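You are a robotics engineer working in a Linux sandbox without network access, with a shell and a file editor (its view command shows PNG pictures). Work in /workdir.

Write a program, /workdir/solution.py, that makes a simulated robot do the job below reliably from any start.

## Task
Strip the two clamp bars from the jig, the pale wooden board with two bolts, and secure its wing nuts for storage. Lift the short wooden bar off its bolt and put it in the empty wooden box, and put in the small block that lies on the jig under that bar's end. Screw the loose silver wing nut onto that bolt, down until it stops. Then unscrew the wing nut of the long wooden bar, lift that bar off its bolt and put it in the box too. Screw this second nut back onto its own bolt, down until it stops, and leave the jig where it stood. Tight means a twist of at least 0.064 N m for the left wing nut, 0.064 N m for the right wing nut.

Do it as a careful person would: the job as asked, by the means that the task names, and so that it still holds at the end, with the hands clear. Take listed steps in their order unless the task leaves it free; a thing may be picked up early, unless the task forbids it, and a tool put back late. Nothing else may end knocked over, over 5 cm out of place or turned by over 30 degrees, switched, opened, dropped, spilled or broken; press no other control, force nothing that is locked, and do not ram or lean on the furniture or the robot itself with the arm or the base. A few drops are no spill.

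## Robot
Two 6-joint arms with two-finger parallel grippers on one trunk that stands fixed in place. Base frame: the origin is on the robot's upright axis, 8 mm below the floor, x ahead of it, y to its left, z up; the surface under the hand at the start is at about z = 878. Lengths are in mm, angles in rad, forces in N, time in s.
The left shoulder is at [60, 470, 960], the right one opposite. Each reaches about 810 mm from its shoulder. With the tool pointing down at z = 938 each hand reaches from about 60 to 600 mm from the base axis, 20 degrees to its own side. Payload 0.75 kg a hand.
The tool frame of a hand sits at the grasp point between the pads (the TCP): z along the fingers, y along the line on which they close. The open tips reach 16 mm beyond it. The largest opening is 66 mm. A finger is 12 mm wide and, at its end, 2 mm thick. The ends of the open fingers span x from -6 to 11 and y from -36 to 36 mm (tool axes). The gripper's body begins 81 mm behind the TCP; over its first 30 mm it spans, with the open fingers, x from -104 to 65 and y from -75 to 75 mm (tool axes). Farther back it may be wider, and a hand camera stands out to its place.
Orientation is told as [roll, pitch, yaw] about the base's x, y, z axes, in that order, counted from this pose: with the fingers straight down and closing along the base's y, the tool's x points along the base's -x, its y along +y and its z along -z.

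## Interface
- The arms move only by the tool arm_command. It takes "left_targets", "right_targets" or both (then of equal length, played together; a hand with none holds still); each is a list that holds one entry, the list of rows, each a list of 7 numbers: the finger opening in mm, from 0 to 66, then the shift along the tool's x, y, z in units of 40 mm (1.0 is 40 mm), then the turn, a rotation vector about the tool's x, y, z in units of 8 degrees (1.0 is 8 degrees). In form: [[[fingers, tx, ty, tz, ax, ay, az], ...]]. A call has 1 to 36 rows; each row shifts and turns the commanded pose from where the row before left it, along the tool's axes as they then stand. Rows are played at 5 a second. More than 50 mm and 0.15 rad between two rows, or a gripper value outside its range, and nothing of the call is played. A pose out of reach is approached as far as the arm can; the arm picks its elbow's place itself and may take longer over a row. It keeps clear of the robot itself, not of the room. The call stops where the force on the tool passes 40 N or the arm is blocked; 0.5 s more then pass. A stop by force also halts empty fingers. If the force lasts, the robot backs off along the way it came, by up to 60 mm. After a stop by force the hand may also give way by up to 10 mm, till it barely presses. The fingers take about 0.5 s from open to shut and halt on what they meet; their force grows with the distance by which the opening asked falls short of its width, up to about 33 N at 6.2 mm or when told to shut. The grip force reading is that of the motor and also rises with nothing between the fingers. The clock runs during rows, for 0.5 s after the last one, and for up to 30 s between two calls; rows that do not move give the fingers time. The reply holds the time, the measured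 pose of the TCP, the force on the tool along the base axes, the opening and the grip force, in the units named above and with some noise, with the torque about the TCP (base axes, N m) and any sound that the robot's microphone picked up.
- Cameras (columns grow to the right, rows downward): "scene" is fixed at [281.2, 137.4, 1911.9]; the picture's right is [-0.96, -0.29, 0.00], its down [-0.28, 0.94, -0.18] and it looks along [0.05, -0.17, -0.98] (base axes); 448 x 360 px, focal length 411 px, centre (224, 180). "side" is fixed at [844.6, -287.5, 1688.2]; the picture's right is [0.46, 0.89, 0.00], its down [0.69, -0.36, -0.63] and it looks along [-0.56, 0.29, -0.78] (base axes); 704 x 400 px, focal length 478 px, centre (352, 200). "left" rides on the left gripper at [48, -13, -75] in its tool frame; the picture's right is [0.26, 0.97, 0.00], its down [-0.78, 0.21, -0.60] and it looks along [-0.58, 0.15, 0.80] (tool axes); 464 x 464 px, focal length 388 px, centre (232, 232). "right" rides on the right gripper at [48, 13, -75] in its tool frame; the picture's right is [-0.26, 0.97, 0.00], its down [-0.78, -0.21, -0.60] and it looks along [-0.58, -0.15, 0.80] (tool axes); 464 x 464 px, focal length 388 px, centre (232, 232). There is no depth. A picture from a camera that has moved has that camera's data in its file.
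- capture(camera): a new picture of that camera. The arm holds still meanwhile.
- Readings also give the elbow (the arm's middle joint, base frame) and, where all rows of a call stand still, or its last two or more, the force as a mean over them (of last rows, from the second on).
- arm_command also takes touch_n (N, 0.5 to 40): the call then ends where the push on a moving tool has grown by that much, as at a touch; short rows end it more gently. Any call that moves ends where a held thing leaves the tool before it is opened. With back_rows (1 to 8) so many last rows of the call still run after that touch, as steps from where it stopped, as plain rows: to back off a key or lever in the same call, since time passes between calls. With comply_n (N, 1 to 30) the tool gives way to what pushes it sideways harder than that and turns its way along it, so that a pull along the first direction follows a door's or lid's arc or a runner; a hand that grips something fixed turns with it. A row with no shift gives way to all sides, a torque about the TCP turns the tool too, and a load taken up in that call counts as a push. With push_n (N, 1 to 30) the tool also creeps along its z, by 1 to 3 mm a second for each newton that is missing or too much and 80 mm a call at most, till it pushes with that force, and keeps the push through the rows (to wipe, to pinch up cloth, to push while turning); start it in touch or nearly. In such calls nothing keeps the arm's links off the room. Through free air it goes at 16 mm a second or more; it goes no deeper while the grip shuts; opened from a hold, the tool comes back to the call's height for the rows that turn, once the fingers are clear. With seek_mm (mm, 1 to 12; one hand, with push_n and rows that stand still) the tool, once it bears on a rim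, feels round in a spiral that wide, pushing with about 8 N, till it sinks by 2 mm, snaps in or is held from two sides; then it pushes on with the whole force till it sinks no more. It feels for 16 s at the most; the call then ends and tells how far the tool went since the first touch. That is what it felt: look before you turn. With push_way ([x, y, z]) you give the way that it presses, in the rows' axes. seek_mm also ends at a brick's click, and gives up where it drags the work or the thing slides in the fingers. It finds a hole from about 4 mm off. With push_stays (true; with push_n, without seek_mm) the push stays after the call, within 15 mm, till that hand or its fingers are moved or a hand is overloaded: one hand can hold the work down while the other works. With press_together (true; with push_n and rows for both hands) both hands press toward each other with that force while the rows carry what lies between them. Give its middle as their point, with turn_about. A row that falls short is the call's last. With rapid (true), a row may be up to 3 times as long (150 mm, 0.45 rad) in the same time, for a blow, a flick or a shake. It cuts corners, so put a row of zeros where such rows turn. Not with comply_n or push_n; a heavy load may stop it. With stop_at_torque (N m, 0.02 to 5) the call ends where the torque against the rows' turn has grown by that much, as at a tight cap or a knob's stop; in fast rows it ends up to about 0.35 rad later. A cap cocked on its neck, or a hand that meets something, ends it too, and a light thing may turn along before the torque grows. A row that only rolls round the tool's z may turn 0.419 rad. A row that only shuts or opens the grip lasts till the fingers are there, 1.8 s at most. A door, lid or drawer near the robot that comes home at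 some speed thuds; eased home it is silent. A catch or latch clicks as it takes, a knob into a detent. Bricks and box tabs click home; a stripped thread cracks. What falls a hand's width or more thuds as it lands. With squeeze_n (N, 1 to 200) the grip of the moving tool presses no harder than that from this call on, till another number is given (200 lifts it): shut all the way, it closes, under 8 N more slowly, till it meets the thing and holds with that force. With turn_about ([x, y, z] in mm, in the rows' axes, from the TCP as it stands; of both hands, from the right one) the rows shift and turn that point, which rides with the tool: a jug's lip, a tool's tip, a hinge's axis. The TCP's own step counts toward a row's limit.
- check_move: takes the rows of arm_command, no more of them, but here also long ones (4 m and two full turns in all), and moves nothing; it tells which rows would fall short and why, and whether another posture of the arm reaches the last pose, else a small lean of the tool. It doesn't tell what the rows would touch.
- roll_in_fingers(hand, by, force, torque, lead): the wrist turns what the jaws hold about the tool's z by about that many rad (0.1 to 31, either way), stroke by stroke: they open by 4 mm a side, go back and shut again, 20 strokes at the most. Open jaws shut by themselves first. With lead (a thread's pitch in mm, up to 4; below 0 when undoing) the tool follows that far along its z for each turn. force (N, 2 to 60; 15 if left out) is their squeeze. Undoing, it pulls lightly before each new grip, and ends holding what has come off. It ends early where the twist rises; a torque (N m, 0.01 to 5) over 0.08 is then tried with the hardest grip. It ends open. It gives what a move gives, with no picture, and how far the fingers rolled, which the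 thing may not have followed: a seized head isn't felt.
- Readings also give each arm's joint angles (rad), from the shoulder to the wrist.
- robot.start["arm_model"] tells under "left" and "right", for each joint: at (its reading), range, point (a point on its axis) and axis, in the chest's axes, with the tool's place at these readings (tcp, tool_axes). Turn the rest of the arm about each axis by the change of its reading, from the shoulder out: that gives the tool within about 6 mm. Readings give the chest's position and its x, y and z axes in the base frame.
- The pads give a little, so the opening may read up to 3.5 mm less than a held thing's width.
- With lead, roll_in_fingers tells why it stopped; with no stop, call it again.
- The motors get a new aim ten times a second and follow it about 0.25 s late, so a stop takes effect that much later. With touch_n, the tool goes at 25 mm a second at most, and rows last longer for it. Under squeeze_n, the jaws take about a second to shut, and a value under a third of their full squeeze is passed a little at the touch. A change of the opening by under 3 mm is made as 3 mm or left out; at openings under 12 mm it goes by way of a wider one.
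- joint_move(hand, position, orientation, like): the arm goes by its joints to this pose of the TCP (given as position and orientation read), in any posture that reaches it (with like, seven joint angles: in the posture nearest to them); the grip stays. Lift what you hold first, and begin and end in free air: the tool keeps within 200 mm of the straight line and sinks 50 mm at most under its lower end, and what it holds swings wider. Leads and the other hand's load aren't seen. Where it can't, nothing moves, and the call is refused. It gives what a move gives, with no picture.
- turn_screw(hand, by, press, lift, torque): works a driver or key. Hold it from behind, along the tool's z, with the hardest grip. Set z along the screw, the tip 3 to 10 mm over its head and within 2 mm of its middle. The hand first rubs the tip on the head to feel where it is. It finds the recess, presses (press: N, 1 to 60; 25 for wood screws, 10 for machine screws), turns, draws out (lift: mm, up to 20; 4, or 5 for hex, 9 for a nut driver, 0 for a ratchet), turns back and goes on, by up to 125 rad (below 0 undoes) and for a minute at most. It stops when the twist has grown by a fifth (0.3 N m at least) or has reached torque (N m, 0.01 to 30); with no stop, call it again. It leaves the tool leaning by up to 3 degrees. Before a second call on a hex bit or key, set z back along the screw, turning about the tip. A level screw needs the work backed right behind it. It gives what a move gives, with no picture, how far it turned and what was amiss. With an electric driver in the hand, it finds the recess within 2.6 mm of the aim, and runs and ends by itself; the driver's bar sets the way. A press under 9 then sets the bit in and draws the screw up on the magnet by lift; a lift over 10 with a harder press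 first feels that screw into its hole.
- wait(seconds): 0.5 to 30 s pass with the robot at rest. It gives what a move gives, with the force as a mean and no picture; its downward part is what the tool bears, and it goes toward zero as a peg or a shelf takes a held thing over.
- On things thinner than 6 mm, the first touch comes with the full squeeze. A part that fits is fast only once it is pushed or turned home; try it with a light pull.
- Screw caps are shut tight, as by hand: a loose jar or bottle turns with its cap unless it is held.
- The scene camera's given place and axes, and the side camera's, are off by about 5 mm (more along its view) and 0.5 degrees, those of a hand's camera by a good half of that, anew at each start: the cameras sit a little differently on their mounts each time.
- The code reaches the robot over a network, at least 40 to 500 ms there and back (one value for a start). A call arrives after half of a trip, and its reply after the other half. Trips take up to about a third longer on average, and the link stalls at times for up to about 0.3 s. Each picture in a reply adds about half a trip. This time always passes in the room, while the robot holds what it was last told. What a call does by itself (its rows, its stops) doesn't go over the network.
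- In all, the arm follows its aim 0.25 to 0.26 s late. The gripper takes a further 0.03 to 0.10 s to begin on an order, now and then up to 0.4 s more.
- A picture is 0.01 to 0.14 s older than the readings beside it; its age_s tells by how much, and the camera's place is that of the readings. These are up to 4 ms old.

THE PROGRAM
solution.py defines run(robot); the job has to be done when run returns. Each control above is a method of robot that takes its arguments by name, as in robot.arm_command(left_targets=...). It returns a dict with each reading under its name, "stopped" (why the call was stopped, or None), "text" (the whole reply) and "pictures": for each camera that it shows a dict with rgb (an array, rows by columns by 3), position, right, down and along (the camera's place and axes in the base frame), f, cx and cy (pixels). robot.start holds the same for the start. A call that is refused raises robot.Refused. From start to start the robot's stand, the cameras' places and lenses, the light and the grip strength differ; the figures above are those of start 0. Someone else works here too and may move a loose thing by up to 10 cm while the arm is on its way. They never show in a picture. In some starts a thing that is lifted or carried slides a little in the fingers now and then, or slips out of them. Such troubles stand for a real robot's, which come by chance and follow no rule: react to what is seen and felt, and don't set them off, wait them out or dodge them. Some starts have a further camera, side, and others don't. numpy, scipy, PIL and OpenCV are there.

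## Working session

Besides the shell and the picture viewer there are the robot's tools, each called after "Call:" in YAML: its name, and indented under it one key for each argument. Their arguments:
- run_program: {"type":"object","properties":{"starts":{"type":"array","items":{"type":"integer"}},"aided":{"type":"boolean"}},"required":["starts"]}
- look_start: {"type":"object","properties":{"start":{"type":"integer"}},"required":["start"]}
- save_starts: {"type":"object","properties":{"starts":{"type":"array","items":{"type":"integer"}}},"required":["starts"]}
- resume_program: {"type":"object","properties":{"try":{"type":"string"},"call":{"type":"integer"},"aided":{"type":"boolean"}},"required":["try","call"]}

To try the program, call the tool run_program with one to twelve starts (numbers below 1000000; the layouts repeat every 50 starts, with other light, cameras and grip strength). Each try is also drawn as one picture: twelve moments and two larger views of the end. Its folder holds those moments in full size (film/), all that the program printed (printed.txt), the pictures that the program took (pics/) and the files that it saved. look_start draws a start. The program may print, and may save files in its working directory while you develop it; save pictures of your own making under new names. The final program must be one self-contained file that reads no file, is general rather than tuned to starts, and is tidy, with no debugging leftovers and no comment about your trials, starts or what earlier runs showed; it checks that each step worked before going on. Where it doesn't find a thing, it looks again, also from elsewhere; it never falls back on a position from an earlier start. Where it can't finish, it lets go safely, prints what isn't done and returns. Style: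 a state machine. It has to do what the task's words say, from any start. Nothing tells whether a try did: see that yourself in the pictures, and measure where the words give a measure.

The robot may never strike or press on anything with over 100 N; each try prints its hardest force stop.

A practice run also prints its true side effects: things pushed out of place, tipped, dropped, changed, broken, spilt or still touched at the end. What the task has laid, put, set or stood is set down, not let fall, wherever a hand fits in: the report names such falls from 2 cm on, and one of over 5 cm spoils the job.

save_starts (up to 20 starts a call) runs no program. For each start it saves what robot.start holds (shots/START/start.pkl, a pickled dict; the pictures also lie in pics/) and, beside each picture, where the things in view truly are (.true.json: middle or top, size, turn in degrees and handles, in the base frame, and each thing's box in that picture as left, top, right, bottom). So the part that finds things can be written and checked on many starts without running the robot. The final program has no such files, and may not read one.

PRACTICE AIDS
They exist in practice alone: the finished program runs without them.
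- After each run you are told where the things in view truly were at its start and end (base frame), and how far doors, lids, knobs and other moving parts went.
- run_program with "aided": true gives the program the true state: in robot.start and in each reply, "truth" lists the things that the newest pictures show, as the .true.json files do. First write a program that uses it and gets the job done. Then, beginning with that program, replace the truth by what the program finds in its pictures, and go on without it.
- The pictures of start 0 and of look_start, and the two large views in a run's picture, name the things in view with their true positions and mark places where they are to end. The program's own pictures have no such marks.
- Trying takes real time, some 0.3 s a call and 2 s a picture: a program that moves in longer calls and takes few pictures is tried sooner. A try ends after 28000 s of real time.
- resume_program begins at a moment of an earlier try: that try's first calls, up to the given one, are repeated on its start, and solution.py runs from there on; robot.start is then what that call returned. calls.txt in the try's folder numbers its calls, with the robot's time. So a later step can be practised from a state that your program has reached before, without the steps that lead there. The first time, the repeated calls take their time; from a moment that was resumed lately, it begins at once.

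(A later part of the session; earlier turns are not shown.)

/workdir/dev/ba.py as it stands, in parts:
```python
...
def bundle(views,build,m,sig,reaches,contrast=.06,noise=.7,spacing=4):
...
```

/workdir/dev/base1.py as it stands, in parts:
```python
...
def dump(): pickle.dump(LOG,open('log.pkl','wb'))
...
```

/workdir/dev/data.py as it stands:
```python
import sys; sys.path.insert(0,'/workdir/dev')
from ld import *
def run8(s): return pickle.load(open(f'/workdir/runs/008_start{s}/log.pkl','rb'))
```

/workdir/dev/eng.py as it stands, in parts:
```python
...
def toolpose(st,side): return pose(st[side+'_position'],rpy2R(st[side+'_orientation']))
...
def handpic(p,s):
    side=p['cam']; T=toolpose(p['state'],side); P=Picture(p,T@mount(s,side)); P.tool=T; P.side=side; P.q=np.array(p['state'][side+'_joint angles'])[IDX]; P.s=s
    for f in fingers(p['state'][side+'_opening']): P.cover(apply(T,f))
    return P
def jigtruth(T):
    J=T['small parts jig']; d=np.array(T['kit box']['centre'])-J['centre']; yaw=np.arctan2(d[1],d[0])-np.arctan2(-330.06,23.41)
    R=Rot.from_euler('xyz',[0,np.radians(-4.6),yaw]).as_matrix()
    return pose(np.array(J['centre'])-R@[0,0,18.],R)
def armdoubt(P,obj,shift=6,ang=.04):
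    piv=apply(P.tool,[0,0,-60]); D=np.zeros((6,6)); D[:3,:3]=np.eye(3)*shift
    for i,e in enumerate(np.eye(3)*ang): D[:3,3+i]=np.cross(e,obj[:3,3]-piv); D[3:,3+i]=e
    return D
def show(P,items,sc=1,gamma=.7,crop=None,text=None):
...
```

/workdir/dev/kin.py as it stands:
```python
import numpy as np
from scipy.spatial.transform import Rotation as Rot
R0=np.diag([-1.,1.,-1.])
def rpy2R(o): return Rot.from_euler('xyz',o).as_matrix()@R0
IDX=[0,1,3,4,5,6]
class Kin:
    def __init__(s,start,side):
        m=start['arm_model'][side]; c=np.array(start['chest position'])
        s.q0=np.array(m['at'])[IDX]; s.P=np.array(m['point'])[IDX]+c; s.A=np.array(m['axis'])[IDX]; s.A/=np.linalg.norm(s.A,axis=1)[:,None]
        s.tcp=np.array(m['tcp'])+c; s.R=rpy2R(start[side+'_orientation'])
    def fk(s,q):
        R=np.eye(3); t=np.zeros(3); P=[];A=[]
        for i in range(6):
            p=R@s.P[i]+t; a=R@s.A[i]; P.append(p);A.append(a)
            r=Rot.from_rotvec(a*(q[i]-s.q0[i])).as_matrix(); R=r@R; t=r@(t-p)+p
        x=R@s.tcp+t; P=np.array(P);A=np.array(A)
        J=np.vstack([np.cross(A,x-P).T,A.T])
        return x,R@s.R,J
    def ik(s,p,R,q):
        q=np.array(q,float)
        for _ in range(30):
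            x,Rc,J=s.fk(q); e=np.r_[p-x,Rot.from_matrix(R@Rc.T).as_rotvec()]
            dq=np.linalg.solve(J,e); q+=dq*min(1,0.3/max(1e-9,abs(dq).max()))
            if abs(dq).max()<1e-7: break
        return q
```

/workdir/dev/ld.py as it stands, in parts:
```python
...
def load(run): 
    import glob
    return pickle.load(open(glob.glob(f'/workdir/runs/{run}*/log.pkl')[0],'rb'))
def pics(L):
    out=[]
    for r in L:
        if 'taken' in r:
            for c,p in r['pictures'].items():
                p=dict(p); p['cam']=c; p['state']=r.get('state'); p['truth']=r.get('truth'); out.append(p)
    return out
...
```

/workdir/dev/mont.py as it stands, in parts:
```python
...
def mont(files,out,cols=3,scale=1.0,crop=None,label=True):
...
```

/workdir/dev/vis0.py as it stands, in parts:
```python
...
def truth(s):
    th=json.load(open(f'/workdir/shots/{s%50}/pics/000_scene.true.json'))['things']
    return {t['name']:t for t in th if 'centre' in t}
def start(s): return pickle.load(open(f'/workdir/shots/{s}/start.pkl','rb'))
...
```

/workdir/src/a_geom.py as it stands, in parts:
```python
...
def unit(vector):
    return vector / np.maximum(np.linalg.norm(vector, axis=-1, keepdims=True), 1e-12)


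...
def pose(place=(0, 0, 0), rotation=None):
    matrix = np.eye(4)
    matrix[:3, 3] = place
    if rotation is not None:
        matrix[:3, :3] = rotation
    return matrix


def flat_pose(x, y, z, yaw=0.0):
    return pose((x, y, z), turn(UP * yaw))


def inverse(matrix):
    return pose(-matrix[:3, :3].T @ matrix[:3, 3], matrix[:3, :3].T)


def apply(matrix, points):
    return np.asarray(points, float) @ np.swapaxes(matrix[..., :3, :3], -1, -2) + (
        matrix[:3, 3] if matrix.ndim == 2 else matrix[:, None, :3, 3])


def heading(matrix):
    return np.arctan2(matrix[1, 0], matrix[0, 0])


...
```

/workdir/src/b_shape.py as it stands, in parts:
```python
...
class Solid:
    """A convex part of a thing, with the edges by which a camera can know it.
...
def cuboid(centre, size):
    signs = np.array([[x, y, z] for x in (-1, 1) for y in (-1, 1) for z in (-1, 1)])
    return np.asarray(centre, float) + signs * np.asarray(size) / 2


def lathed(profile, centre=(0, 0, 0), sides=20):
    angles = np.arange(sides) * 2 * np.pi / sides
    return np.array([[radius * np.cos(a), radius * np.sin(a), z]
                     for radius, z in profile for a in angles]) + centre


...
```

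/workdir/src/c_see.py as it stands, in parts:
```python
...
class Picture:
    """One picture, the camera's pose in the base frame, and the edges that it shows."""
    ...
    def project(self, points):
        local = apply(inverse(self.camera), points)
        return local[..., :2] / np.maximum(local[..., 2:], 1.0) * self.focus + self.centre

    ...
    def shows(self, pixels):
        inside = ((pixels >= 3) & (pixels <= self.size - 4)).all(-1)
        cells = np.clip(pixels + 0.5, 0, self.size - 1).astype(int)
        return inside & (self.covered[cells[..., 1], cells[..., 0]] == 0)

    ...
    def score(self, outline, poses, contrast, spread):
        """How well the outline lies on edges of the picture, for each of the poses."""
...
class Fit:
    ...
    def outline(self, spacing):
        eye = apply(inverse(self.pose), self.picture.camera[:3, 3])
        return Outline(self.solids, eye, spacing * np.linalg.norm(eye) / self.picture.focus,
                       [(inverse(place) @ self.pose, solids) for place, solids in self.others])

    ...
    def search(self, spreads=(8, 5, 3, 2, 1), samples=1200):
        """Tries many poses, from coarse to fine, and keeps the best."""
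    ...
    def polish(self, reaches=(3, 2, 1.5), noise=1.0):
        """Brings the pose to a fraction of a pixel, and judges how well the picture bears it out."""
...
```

View /tmp/a.png

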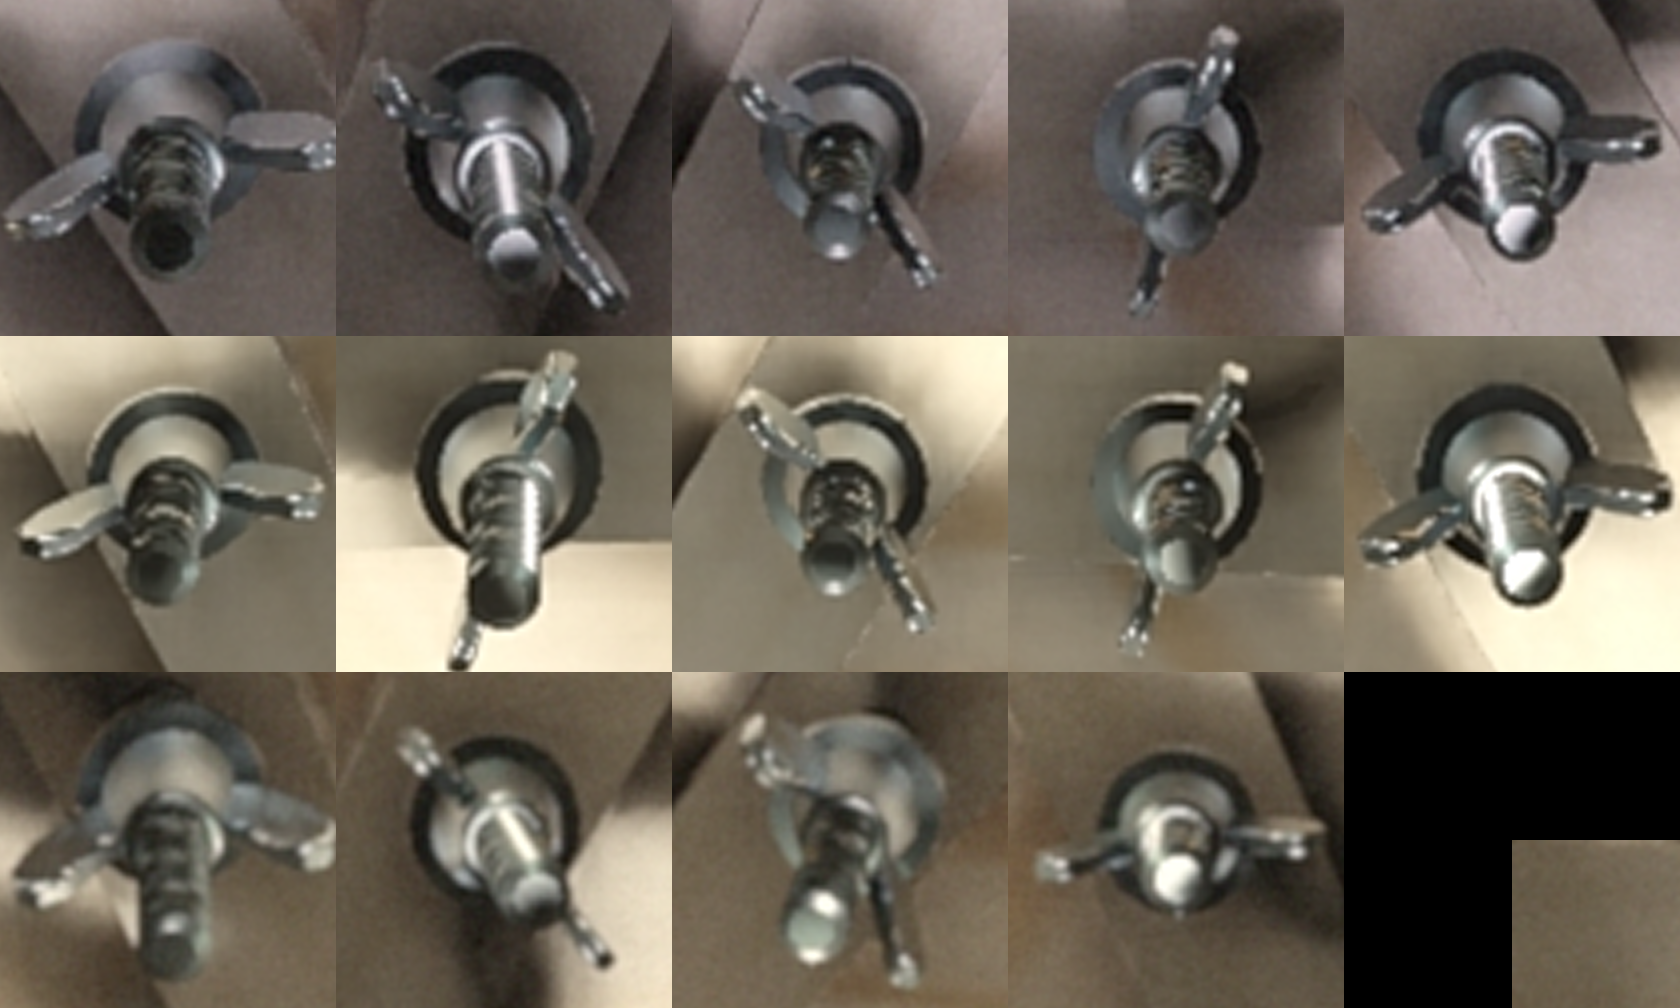

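```bash
cd /workdir/dev; cat > m8.py <<'E'
from ba import *
_,VV=pickle.load(open('jigfit.pkl','rb'))
def nutparts(m):
    rf,tf,r0,r1,h,tw=m[:6]; W=np.reshape(m[6:20],(7,2))
    wing=lambda s:np.array([[s*r,y,z] for r,z in W for y in(-tw/2,tw/2)])
    return [(lathed([(rf,0),(rf,tf)],sides=24),{}),(lathed([(r0,tf),(r1,h)],sides=24),{}),(wing(1),{}),(wing(-1),{})]
m=[8.5,1.5,6.3,4.4,9,2.4, 5,3, 9,4.5, 14,10, 15,14, 13,16, 10,15, 4,9,  26.5,np.radians(35),-4.58,-34.75,3.19,54.7,1.]
sig=[.5,.5,.5,.5,1,.5]+[.7]*14+[2,.2,.5,.5,.3,1,.5]
def build(m):
    N=flat_pose(m[22],m[23],m[20],m[21])
    return [(apply(N,c),k) for c,k in nutparts(m)]+[(lathed([(m[24],13),(m[24],m[25]-m[26]),(m[24]-m[26],m[25])],(m[22],m[23],0)),{})]
if __name__=='__main__':
    V=[]
    for s in (3,11,26,35):
        PP=pics(run8(s))
        for x in VV:
            if x['s']==s and x['rms']<.2:
                P=handpic(PP[x['i']],s); c=apply(x['jig'],[-4.58,-34.75,36])
                if P.shows(P.project(c)) and np.linalg.norm(c-P.camera[:3,3])<240:
                    P.smooth=None; V.append(Fit(P,None,x['jig'],np.diag([.25,.25,.25,1e-4,1e-4,1e-4]),.05))
    best=[]
    for a in np.radians(np.arange(0,180,5)):
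        m[21]=a; S=[Solid(c,**k) for c,k in build(np.array(m))]; sc=0
        for F in V[:10]: F.solids=S; sc+=F.picture.score(F.outline(3),F.pose[None],.05,1)[0]
        best.append((sc,a))
    m[21]=max(best)[1]; print(len(V),np.degrees(m[21]))
    for F in V: F.picture.maps={}
    m,S=bundle(V,build,m,sig,(4,3,3,2,2,1.5,1.5),spacing=2)
    print(m[:6],m[6:20].reshape(7,2).round(2).tolist(),m[20:]); pickle.dump(m,open('nutfit.pkl','wb'))
    mont([show(F.picture,[(F.pose,S)],4,.8,(apply(F.pose,[-4.58,-34.75,36]),42)) for F in V[::len(V)//10][:10]],'/tmp/a.png',5,1)
E
time python m8.py
```

```text
33 35.0
4 0.463
3 0.404
3 0.401
2 0.363
2 0.353
1.5 0.326
1.5 0.322
[8.708 0.428 6.535 4.577 7.487 1.979] [[6.16, 0.44], [10.4, 3.14], [14.68, 10.44], [14.23, 13.7], [13.32, 14.94], [10.0, 13.94], [4.87, 7.66]] [ 28.109   0.617  -4.622 -34.734   3.157  54.922   0.756]
real	0m7.747s
user	0m7.000s
sys	0m0.757s
```

View /tmp/a.png

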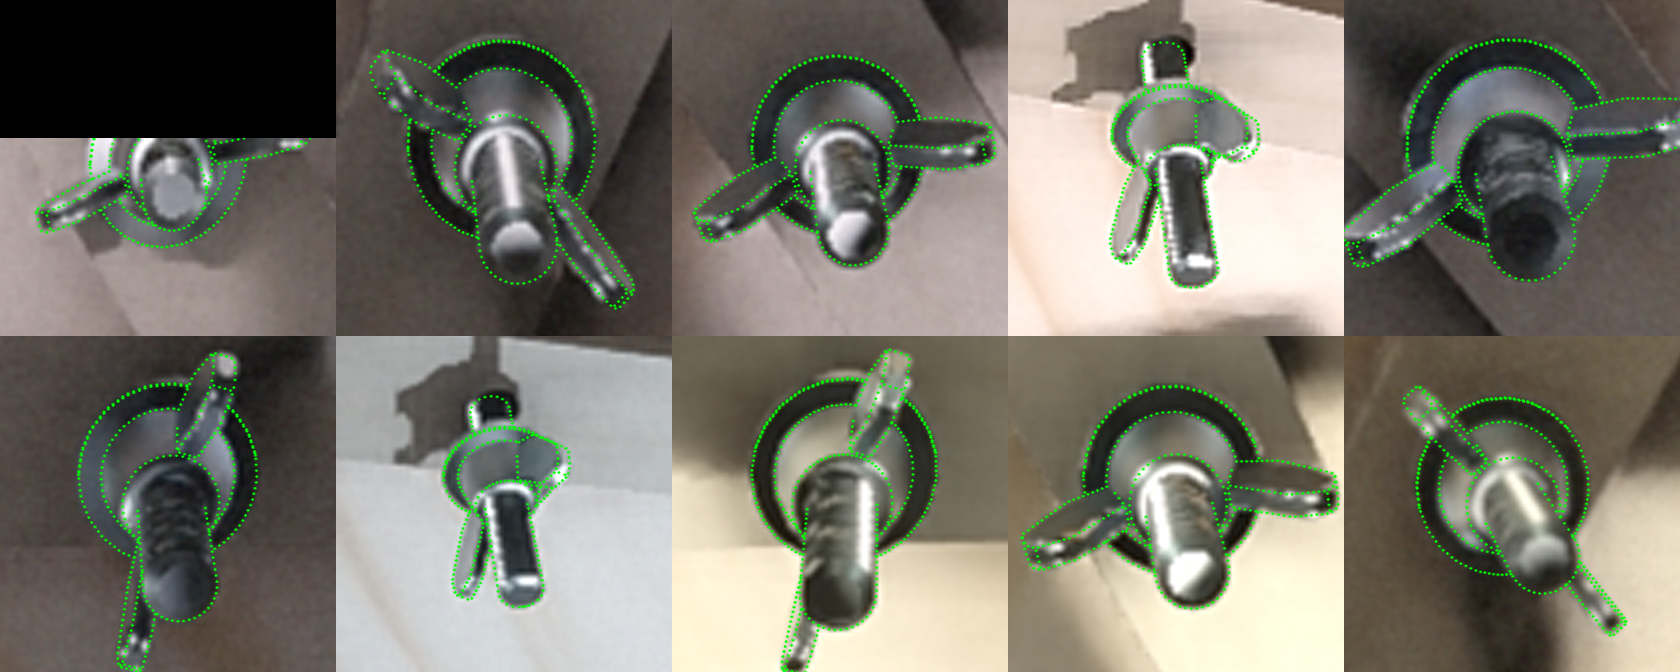

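```bash
cd /workdir/dev; cat > m9.py <<'E'
from ba import *
def build(m):
    l,w,h,t,t2,fl=m
    return [(cuboid([s*(w-t)/2,0,h/2],[t,l,h]),dict(rim=True)) for s in(-1,1)]+[(cuboid([0,s*(l-t2)/2,h/2],[w,t2,h]),dict(rim=True)) for s in(-1,1)]
m=[240,140,60,7,7,5]; S=[Solid(c,**k) for c,k in build(m)]
V=[]
for s in (3,11,26,35):
    PP=pics(run8(s)); t=truth(s)['kit box']; B=flat_pose(*t['centre'][:2],t['foot_top_z'][0],np.radians(t['yaw']+90))
    for i in (2,3,19,40,41,42):
        P=handpic(PP[i],s); F=Fit(P,S,B,armdoubt(P,B,8,.06),.05).search().polish(); print(s,i,round(F.support,2),round(F.seen,2),round(F.merit,2),end=' | '); P.maps={}; V.append(F)
m,S=bundle([F for F in V if F.support>.3],build,m,[.01,2,.01,2,2,1],(4,3,2,2,1.5)); print(m)
mont([show(F.picture,[(F.pose,S)]) for F in V[:6]+V[15:17]],'/tmp/a.png',4,.9)
E
time python m9.py
```

```text
3 2 0.83 1.0 0.56 | 3 3 0.83 1.0 0.57 | 3 19 0.92 0.58 0.38 | 3 40 0.84 0.59 0.34 | 3 41 0.69 0.54 0.24 | 3 42 0.81 0.44 0.24 | 11 2 0.81 1.0 0.6 | 11 3 0.84 0.64 0.38 | 11 19 0.88 0.65 0.42 | 11 40 0.83 0.64 0.38 | 11 41 0.79 0.49 0.27 | 11 42 0.79 0.38 0.21 | 26 2 0.82 1.0 0.6 | 26 3 0.83 1.0 0.6 | 26 19 0.82 0.74 0.42 | 26 40 0.58 0.68 0.27 | 26 41 0.68 0.51 0.25 | 26 42 0.78 0.46 0.26 | 35 2 0.68 0.71 0.43 | 35 3 0.67 0.89 0.53 | 35 19 0.74 0.5 0.27 | 35 40 0.56 0.71 0.34 | 35 41 0.7 0.53 0.25 | 35 42 0.73 0.46 0.25 | 4 0.173
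3 0.163
2 0.151
2 0.15
1.5 0.144
[240.    139.594  60.      6.927   7.186   5.   ]
real	0m15.761s
user	0m15.899s
sys	0m1.091s
```

View /tmp/a.png

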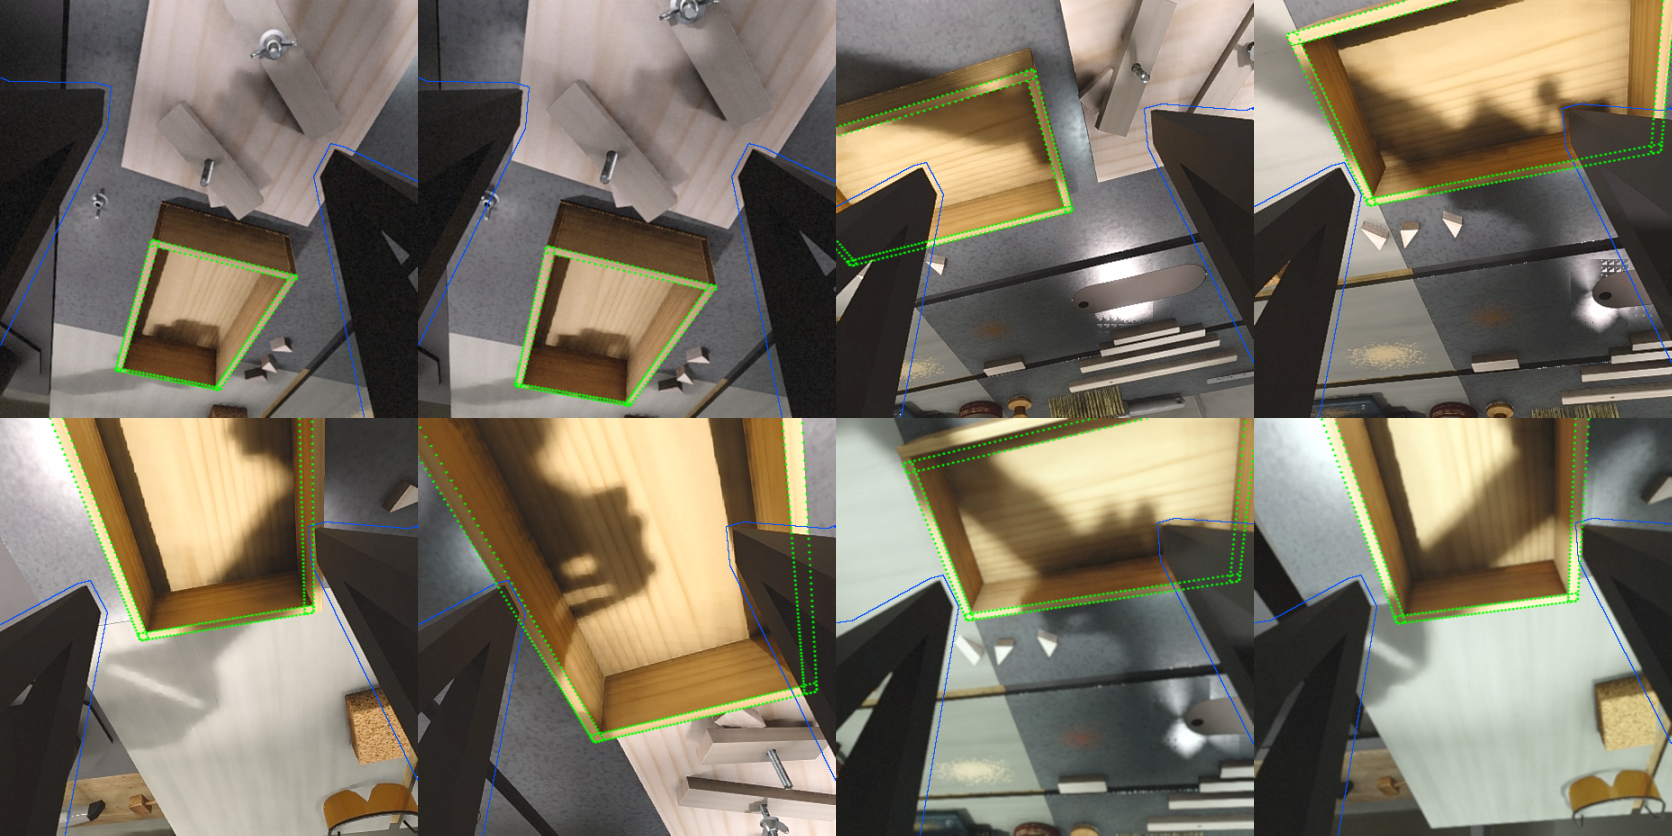

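```bash
cd /workdir/dev; cat > /tmp/v.py <<'E'
import sys; sys.path.insert(0,'/workdir/dev')
from ba import *
m,V=pickle.load(open('jigfit.pkl','rb'))
s=11; PP=pics(run8(s)); J=jigtruth(truth(s)); tz=truth(s)['kit box']['foot_top_z'][0]; H=flat_pose(J[0,3],J[1,3],tz,heading(J))
X,Y=np.meshgrid(np.arange(250,-300,-1.),np.arange(300,-600,-1.),indexing='ij'); G=np.stack([X,Y,0*X],-1).reshape(-1,3)
def rect(P,T):
    W=apply(T,G); u=P.project(W); ok=P.shows(u)&(apply(inverse(P.camera),W)[:,2]>10); im=cv2.remap(P.rgb,*u.reshape(*X.shape,2).astype(np.float32).transpose(2,0,1),cv2.INTER_LINEAR); return im*ok.reshape(*X.shape,1),ok.reshape(X.shape)
out=[]
for cam in('scene',):
    p=[p for p in PP if p['cam']==cam][0]; out.append(rect(Picture(p),H)[0])
acc=0;n=0
for x in V:
    if x['s']==s and x['i'] in(0,1,2,3,5,6,19,20,21,23,24,34,39):
        im,ok=rect(handpic(PP[x['i']],s),x['jig']@inverse(J)@H); acc=acc+im; n=n+ok
out.append(acc/np.maximum(n,1)[...,None])
ims=[]
for im in out:
    im=(255*(im[...,::-1].clip(0,255)/255)**.6).astype(np.uint8).copy()
    for x in range(-250,251,50): cv2.putText(im,str(x),(0,250-x),0,.4,(0,255,255)); cv2.line(im,(30,250-x),(45,250-x),(0,255,255))
    for y in range(-500,301,100): cv2.putText(im,str(y),(300-y,12),0,.4,(0,255,255))
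    ims.append(im)
mont(ims,'/tmp/a.png',2,.9)
E
python /tmp/v.py
```

```text
(no output)
```

View /tmp/a.png

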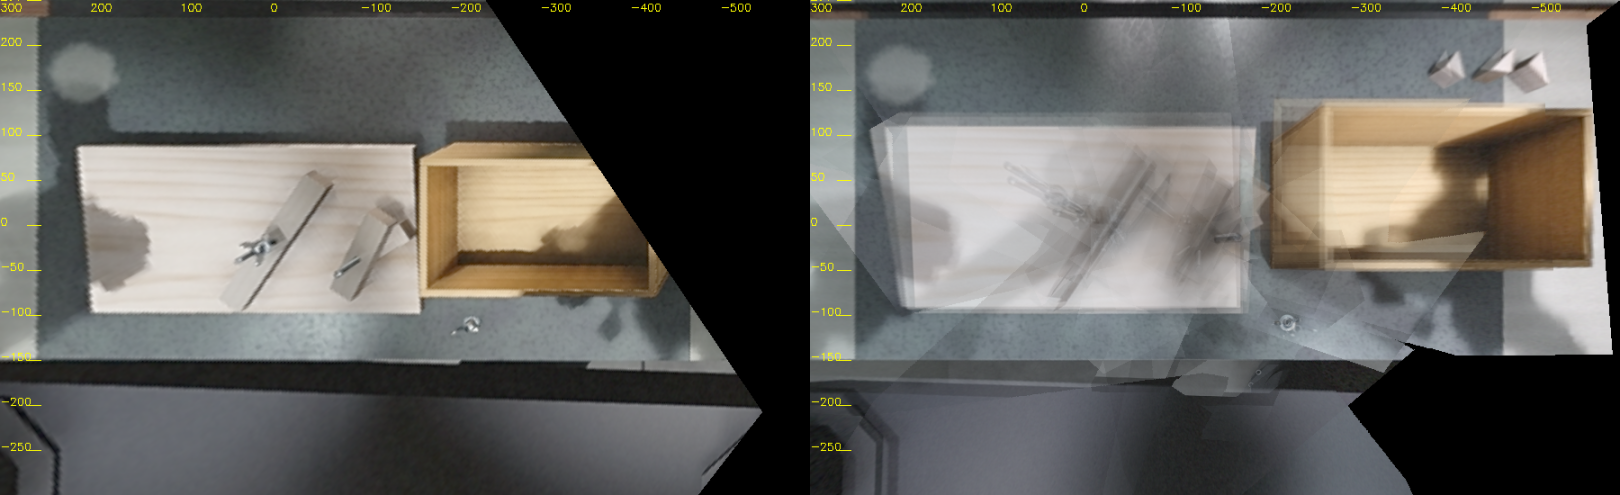

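```bash
cd /workdir/dev; cat > /tmp/v.py <<'E'
import sys; sys.path.insert(0,'/workdir/dev')
from ba import *
C=[]
for s in range(50):
    st=start(s)
    for cam in('scene','side'):
        if cam in st['pictures']:
            P=Picture(st['pictures'][cam])
            for side in('left','right'):
                T=toolpose(st,side); c=apply(T,[0,0,-90]); d=c-P.camera[:3,3]
                if P.shows(P.project(apply(T,cuboid([-20,0,-70],[150,120,150])))).all(): C.append((s,cam,side,unit(d),P.focus/np.linalg.norm(d)))
ims=[]
for key in(lambda c:abs(c[3][1])*c[4],lambda c:abs(c[3][0])*c[4]):
  for s,cam,side,d,sc in sorted(C,key=key)[::-1][:3]:
    st=start(s); P=Picture(st['pictures'][cam]); T=toolpose(st,side)
    im=show(P,[(T,[Solid(cuboid([-19.5,0,-96],[169,150,30]))])],2.2/sc,.5,(apply(T,[-20,0,-80]),120*sc),f'{s} {cam} {side} {d.round(1)}'); ims.append(im)
mont(ims,'/tmp/a.png',3,.9)
E
python /tmp/v.py
```

```text
Traceback (most recent call last):
  File "/tmp/v.py", line 16, in <module>
    im=show(P,[(T,[Solid(cuboid([-19.5,0,-96],[169,150,30]))])],2.2/sc,.5,(apply(T,[-20,0,-80]),120*sc),f'{s} {cam} {side} {d.round(1)}'); ims.append(im)
  File "/workdir/dev/eng.py", line 42, in show
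    c,r=crop; u=(P.project(c)*sc).astype(int); r=int(r*sc); im=cv2.copyMakeBorder(im,r,r,r,r,0); u=np.clip(u,0,P.size*sc-1); im=im[u[1]:u[1]+2*r,u[0]:u[0]+2*r].copy()
                                                                                                                                ~~^^^^^^^^^^^^^^^^^^^^^^^^^^^^^
TypeError: slice indices must be integers or None or have an __index__ method
```

View /tmp/a.png

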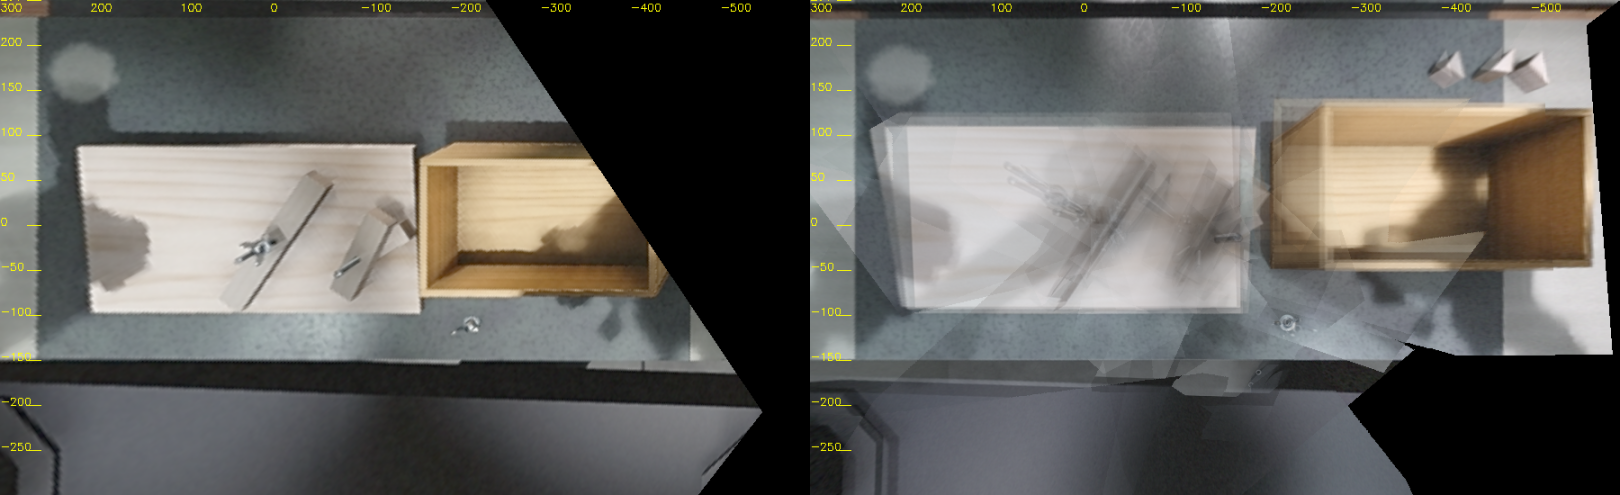

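```bash
cd /workdir/dev; sed -i 's/u=np.clip(u,0,P.size\*sc-1);/u=np.clip(u,0,P.size*sc-1).astype(int);/' eng.py; python /tmp/v.py && echo ok
```

```text
ok
```

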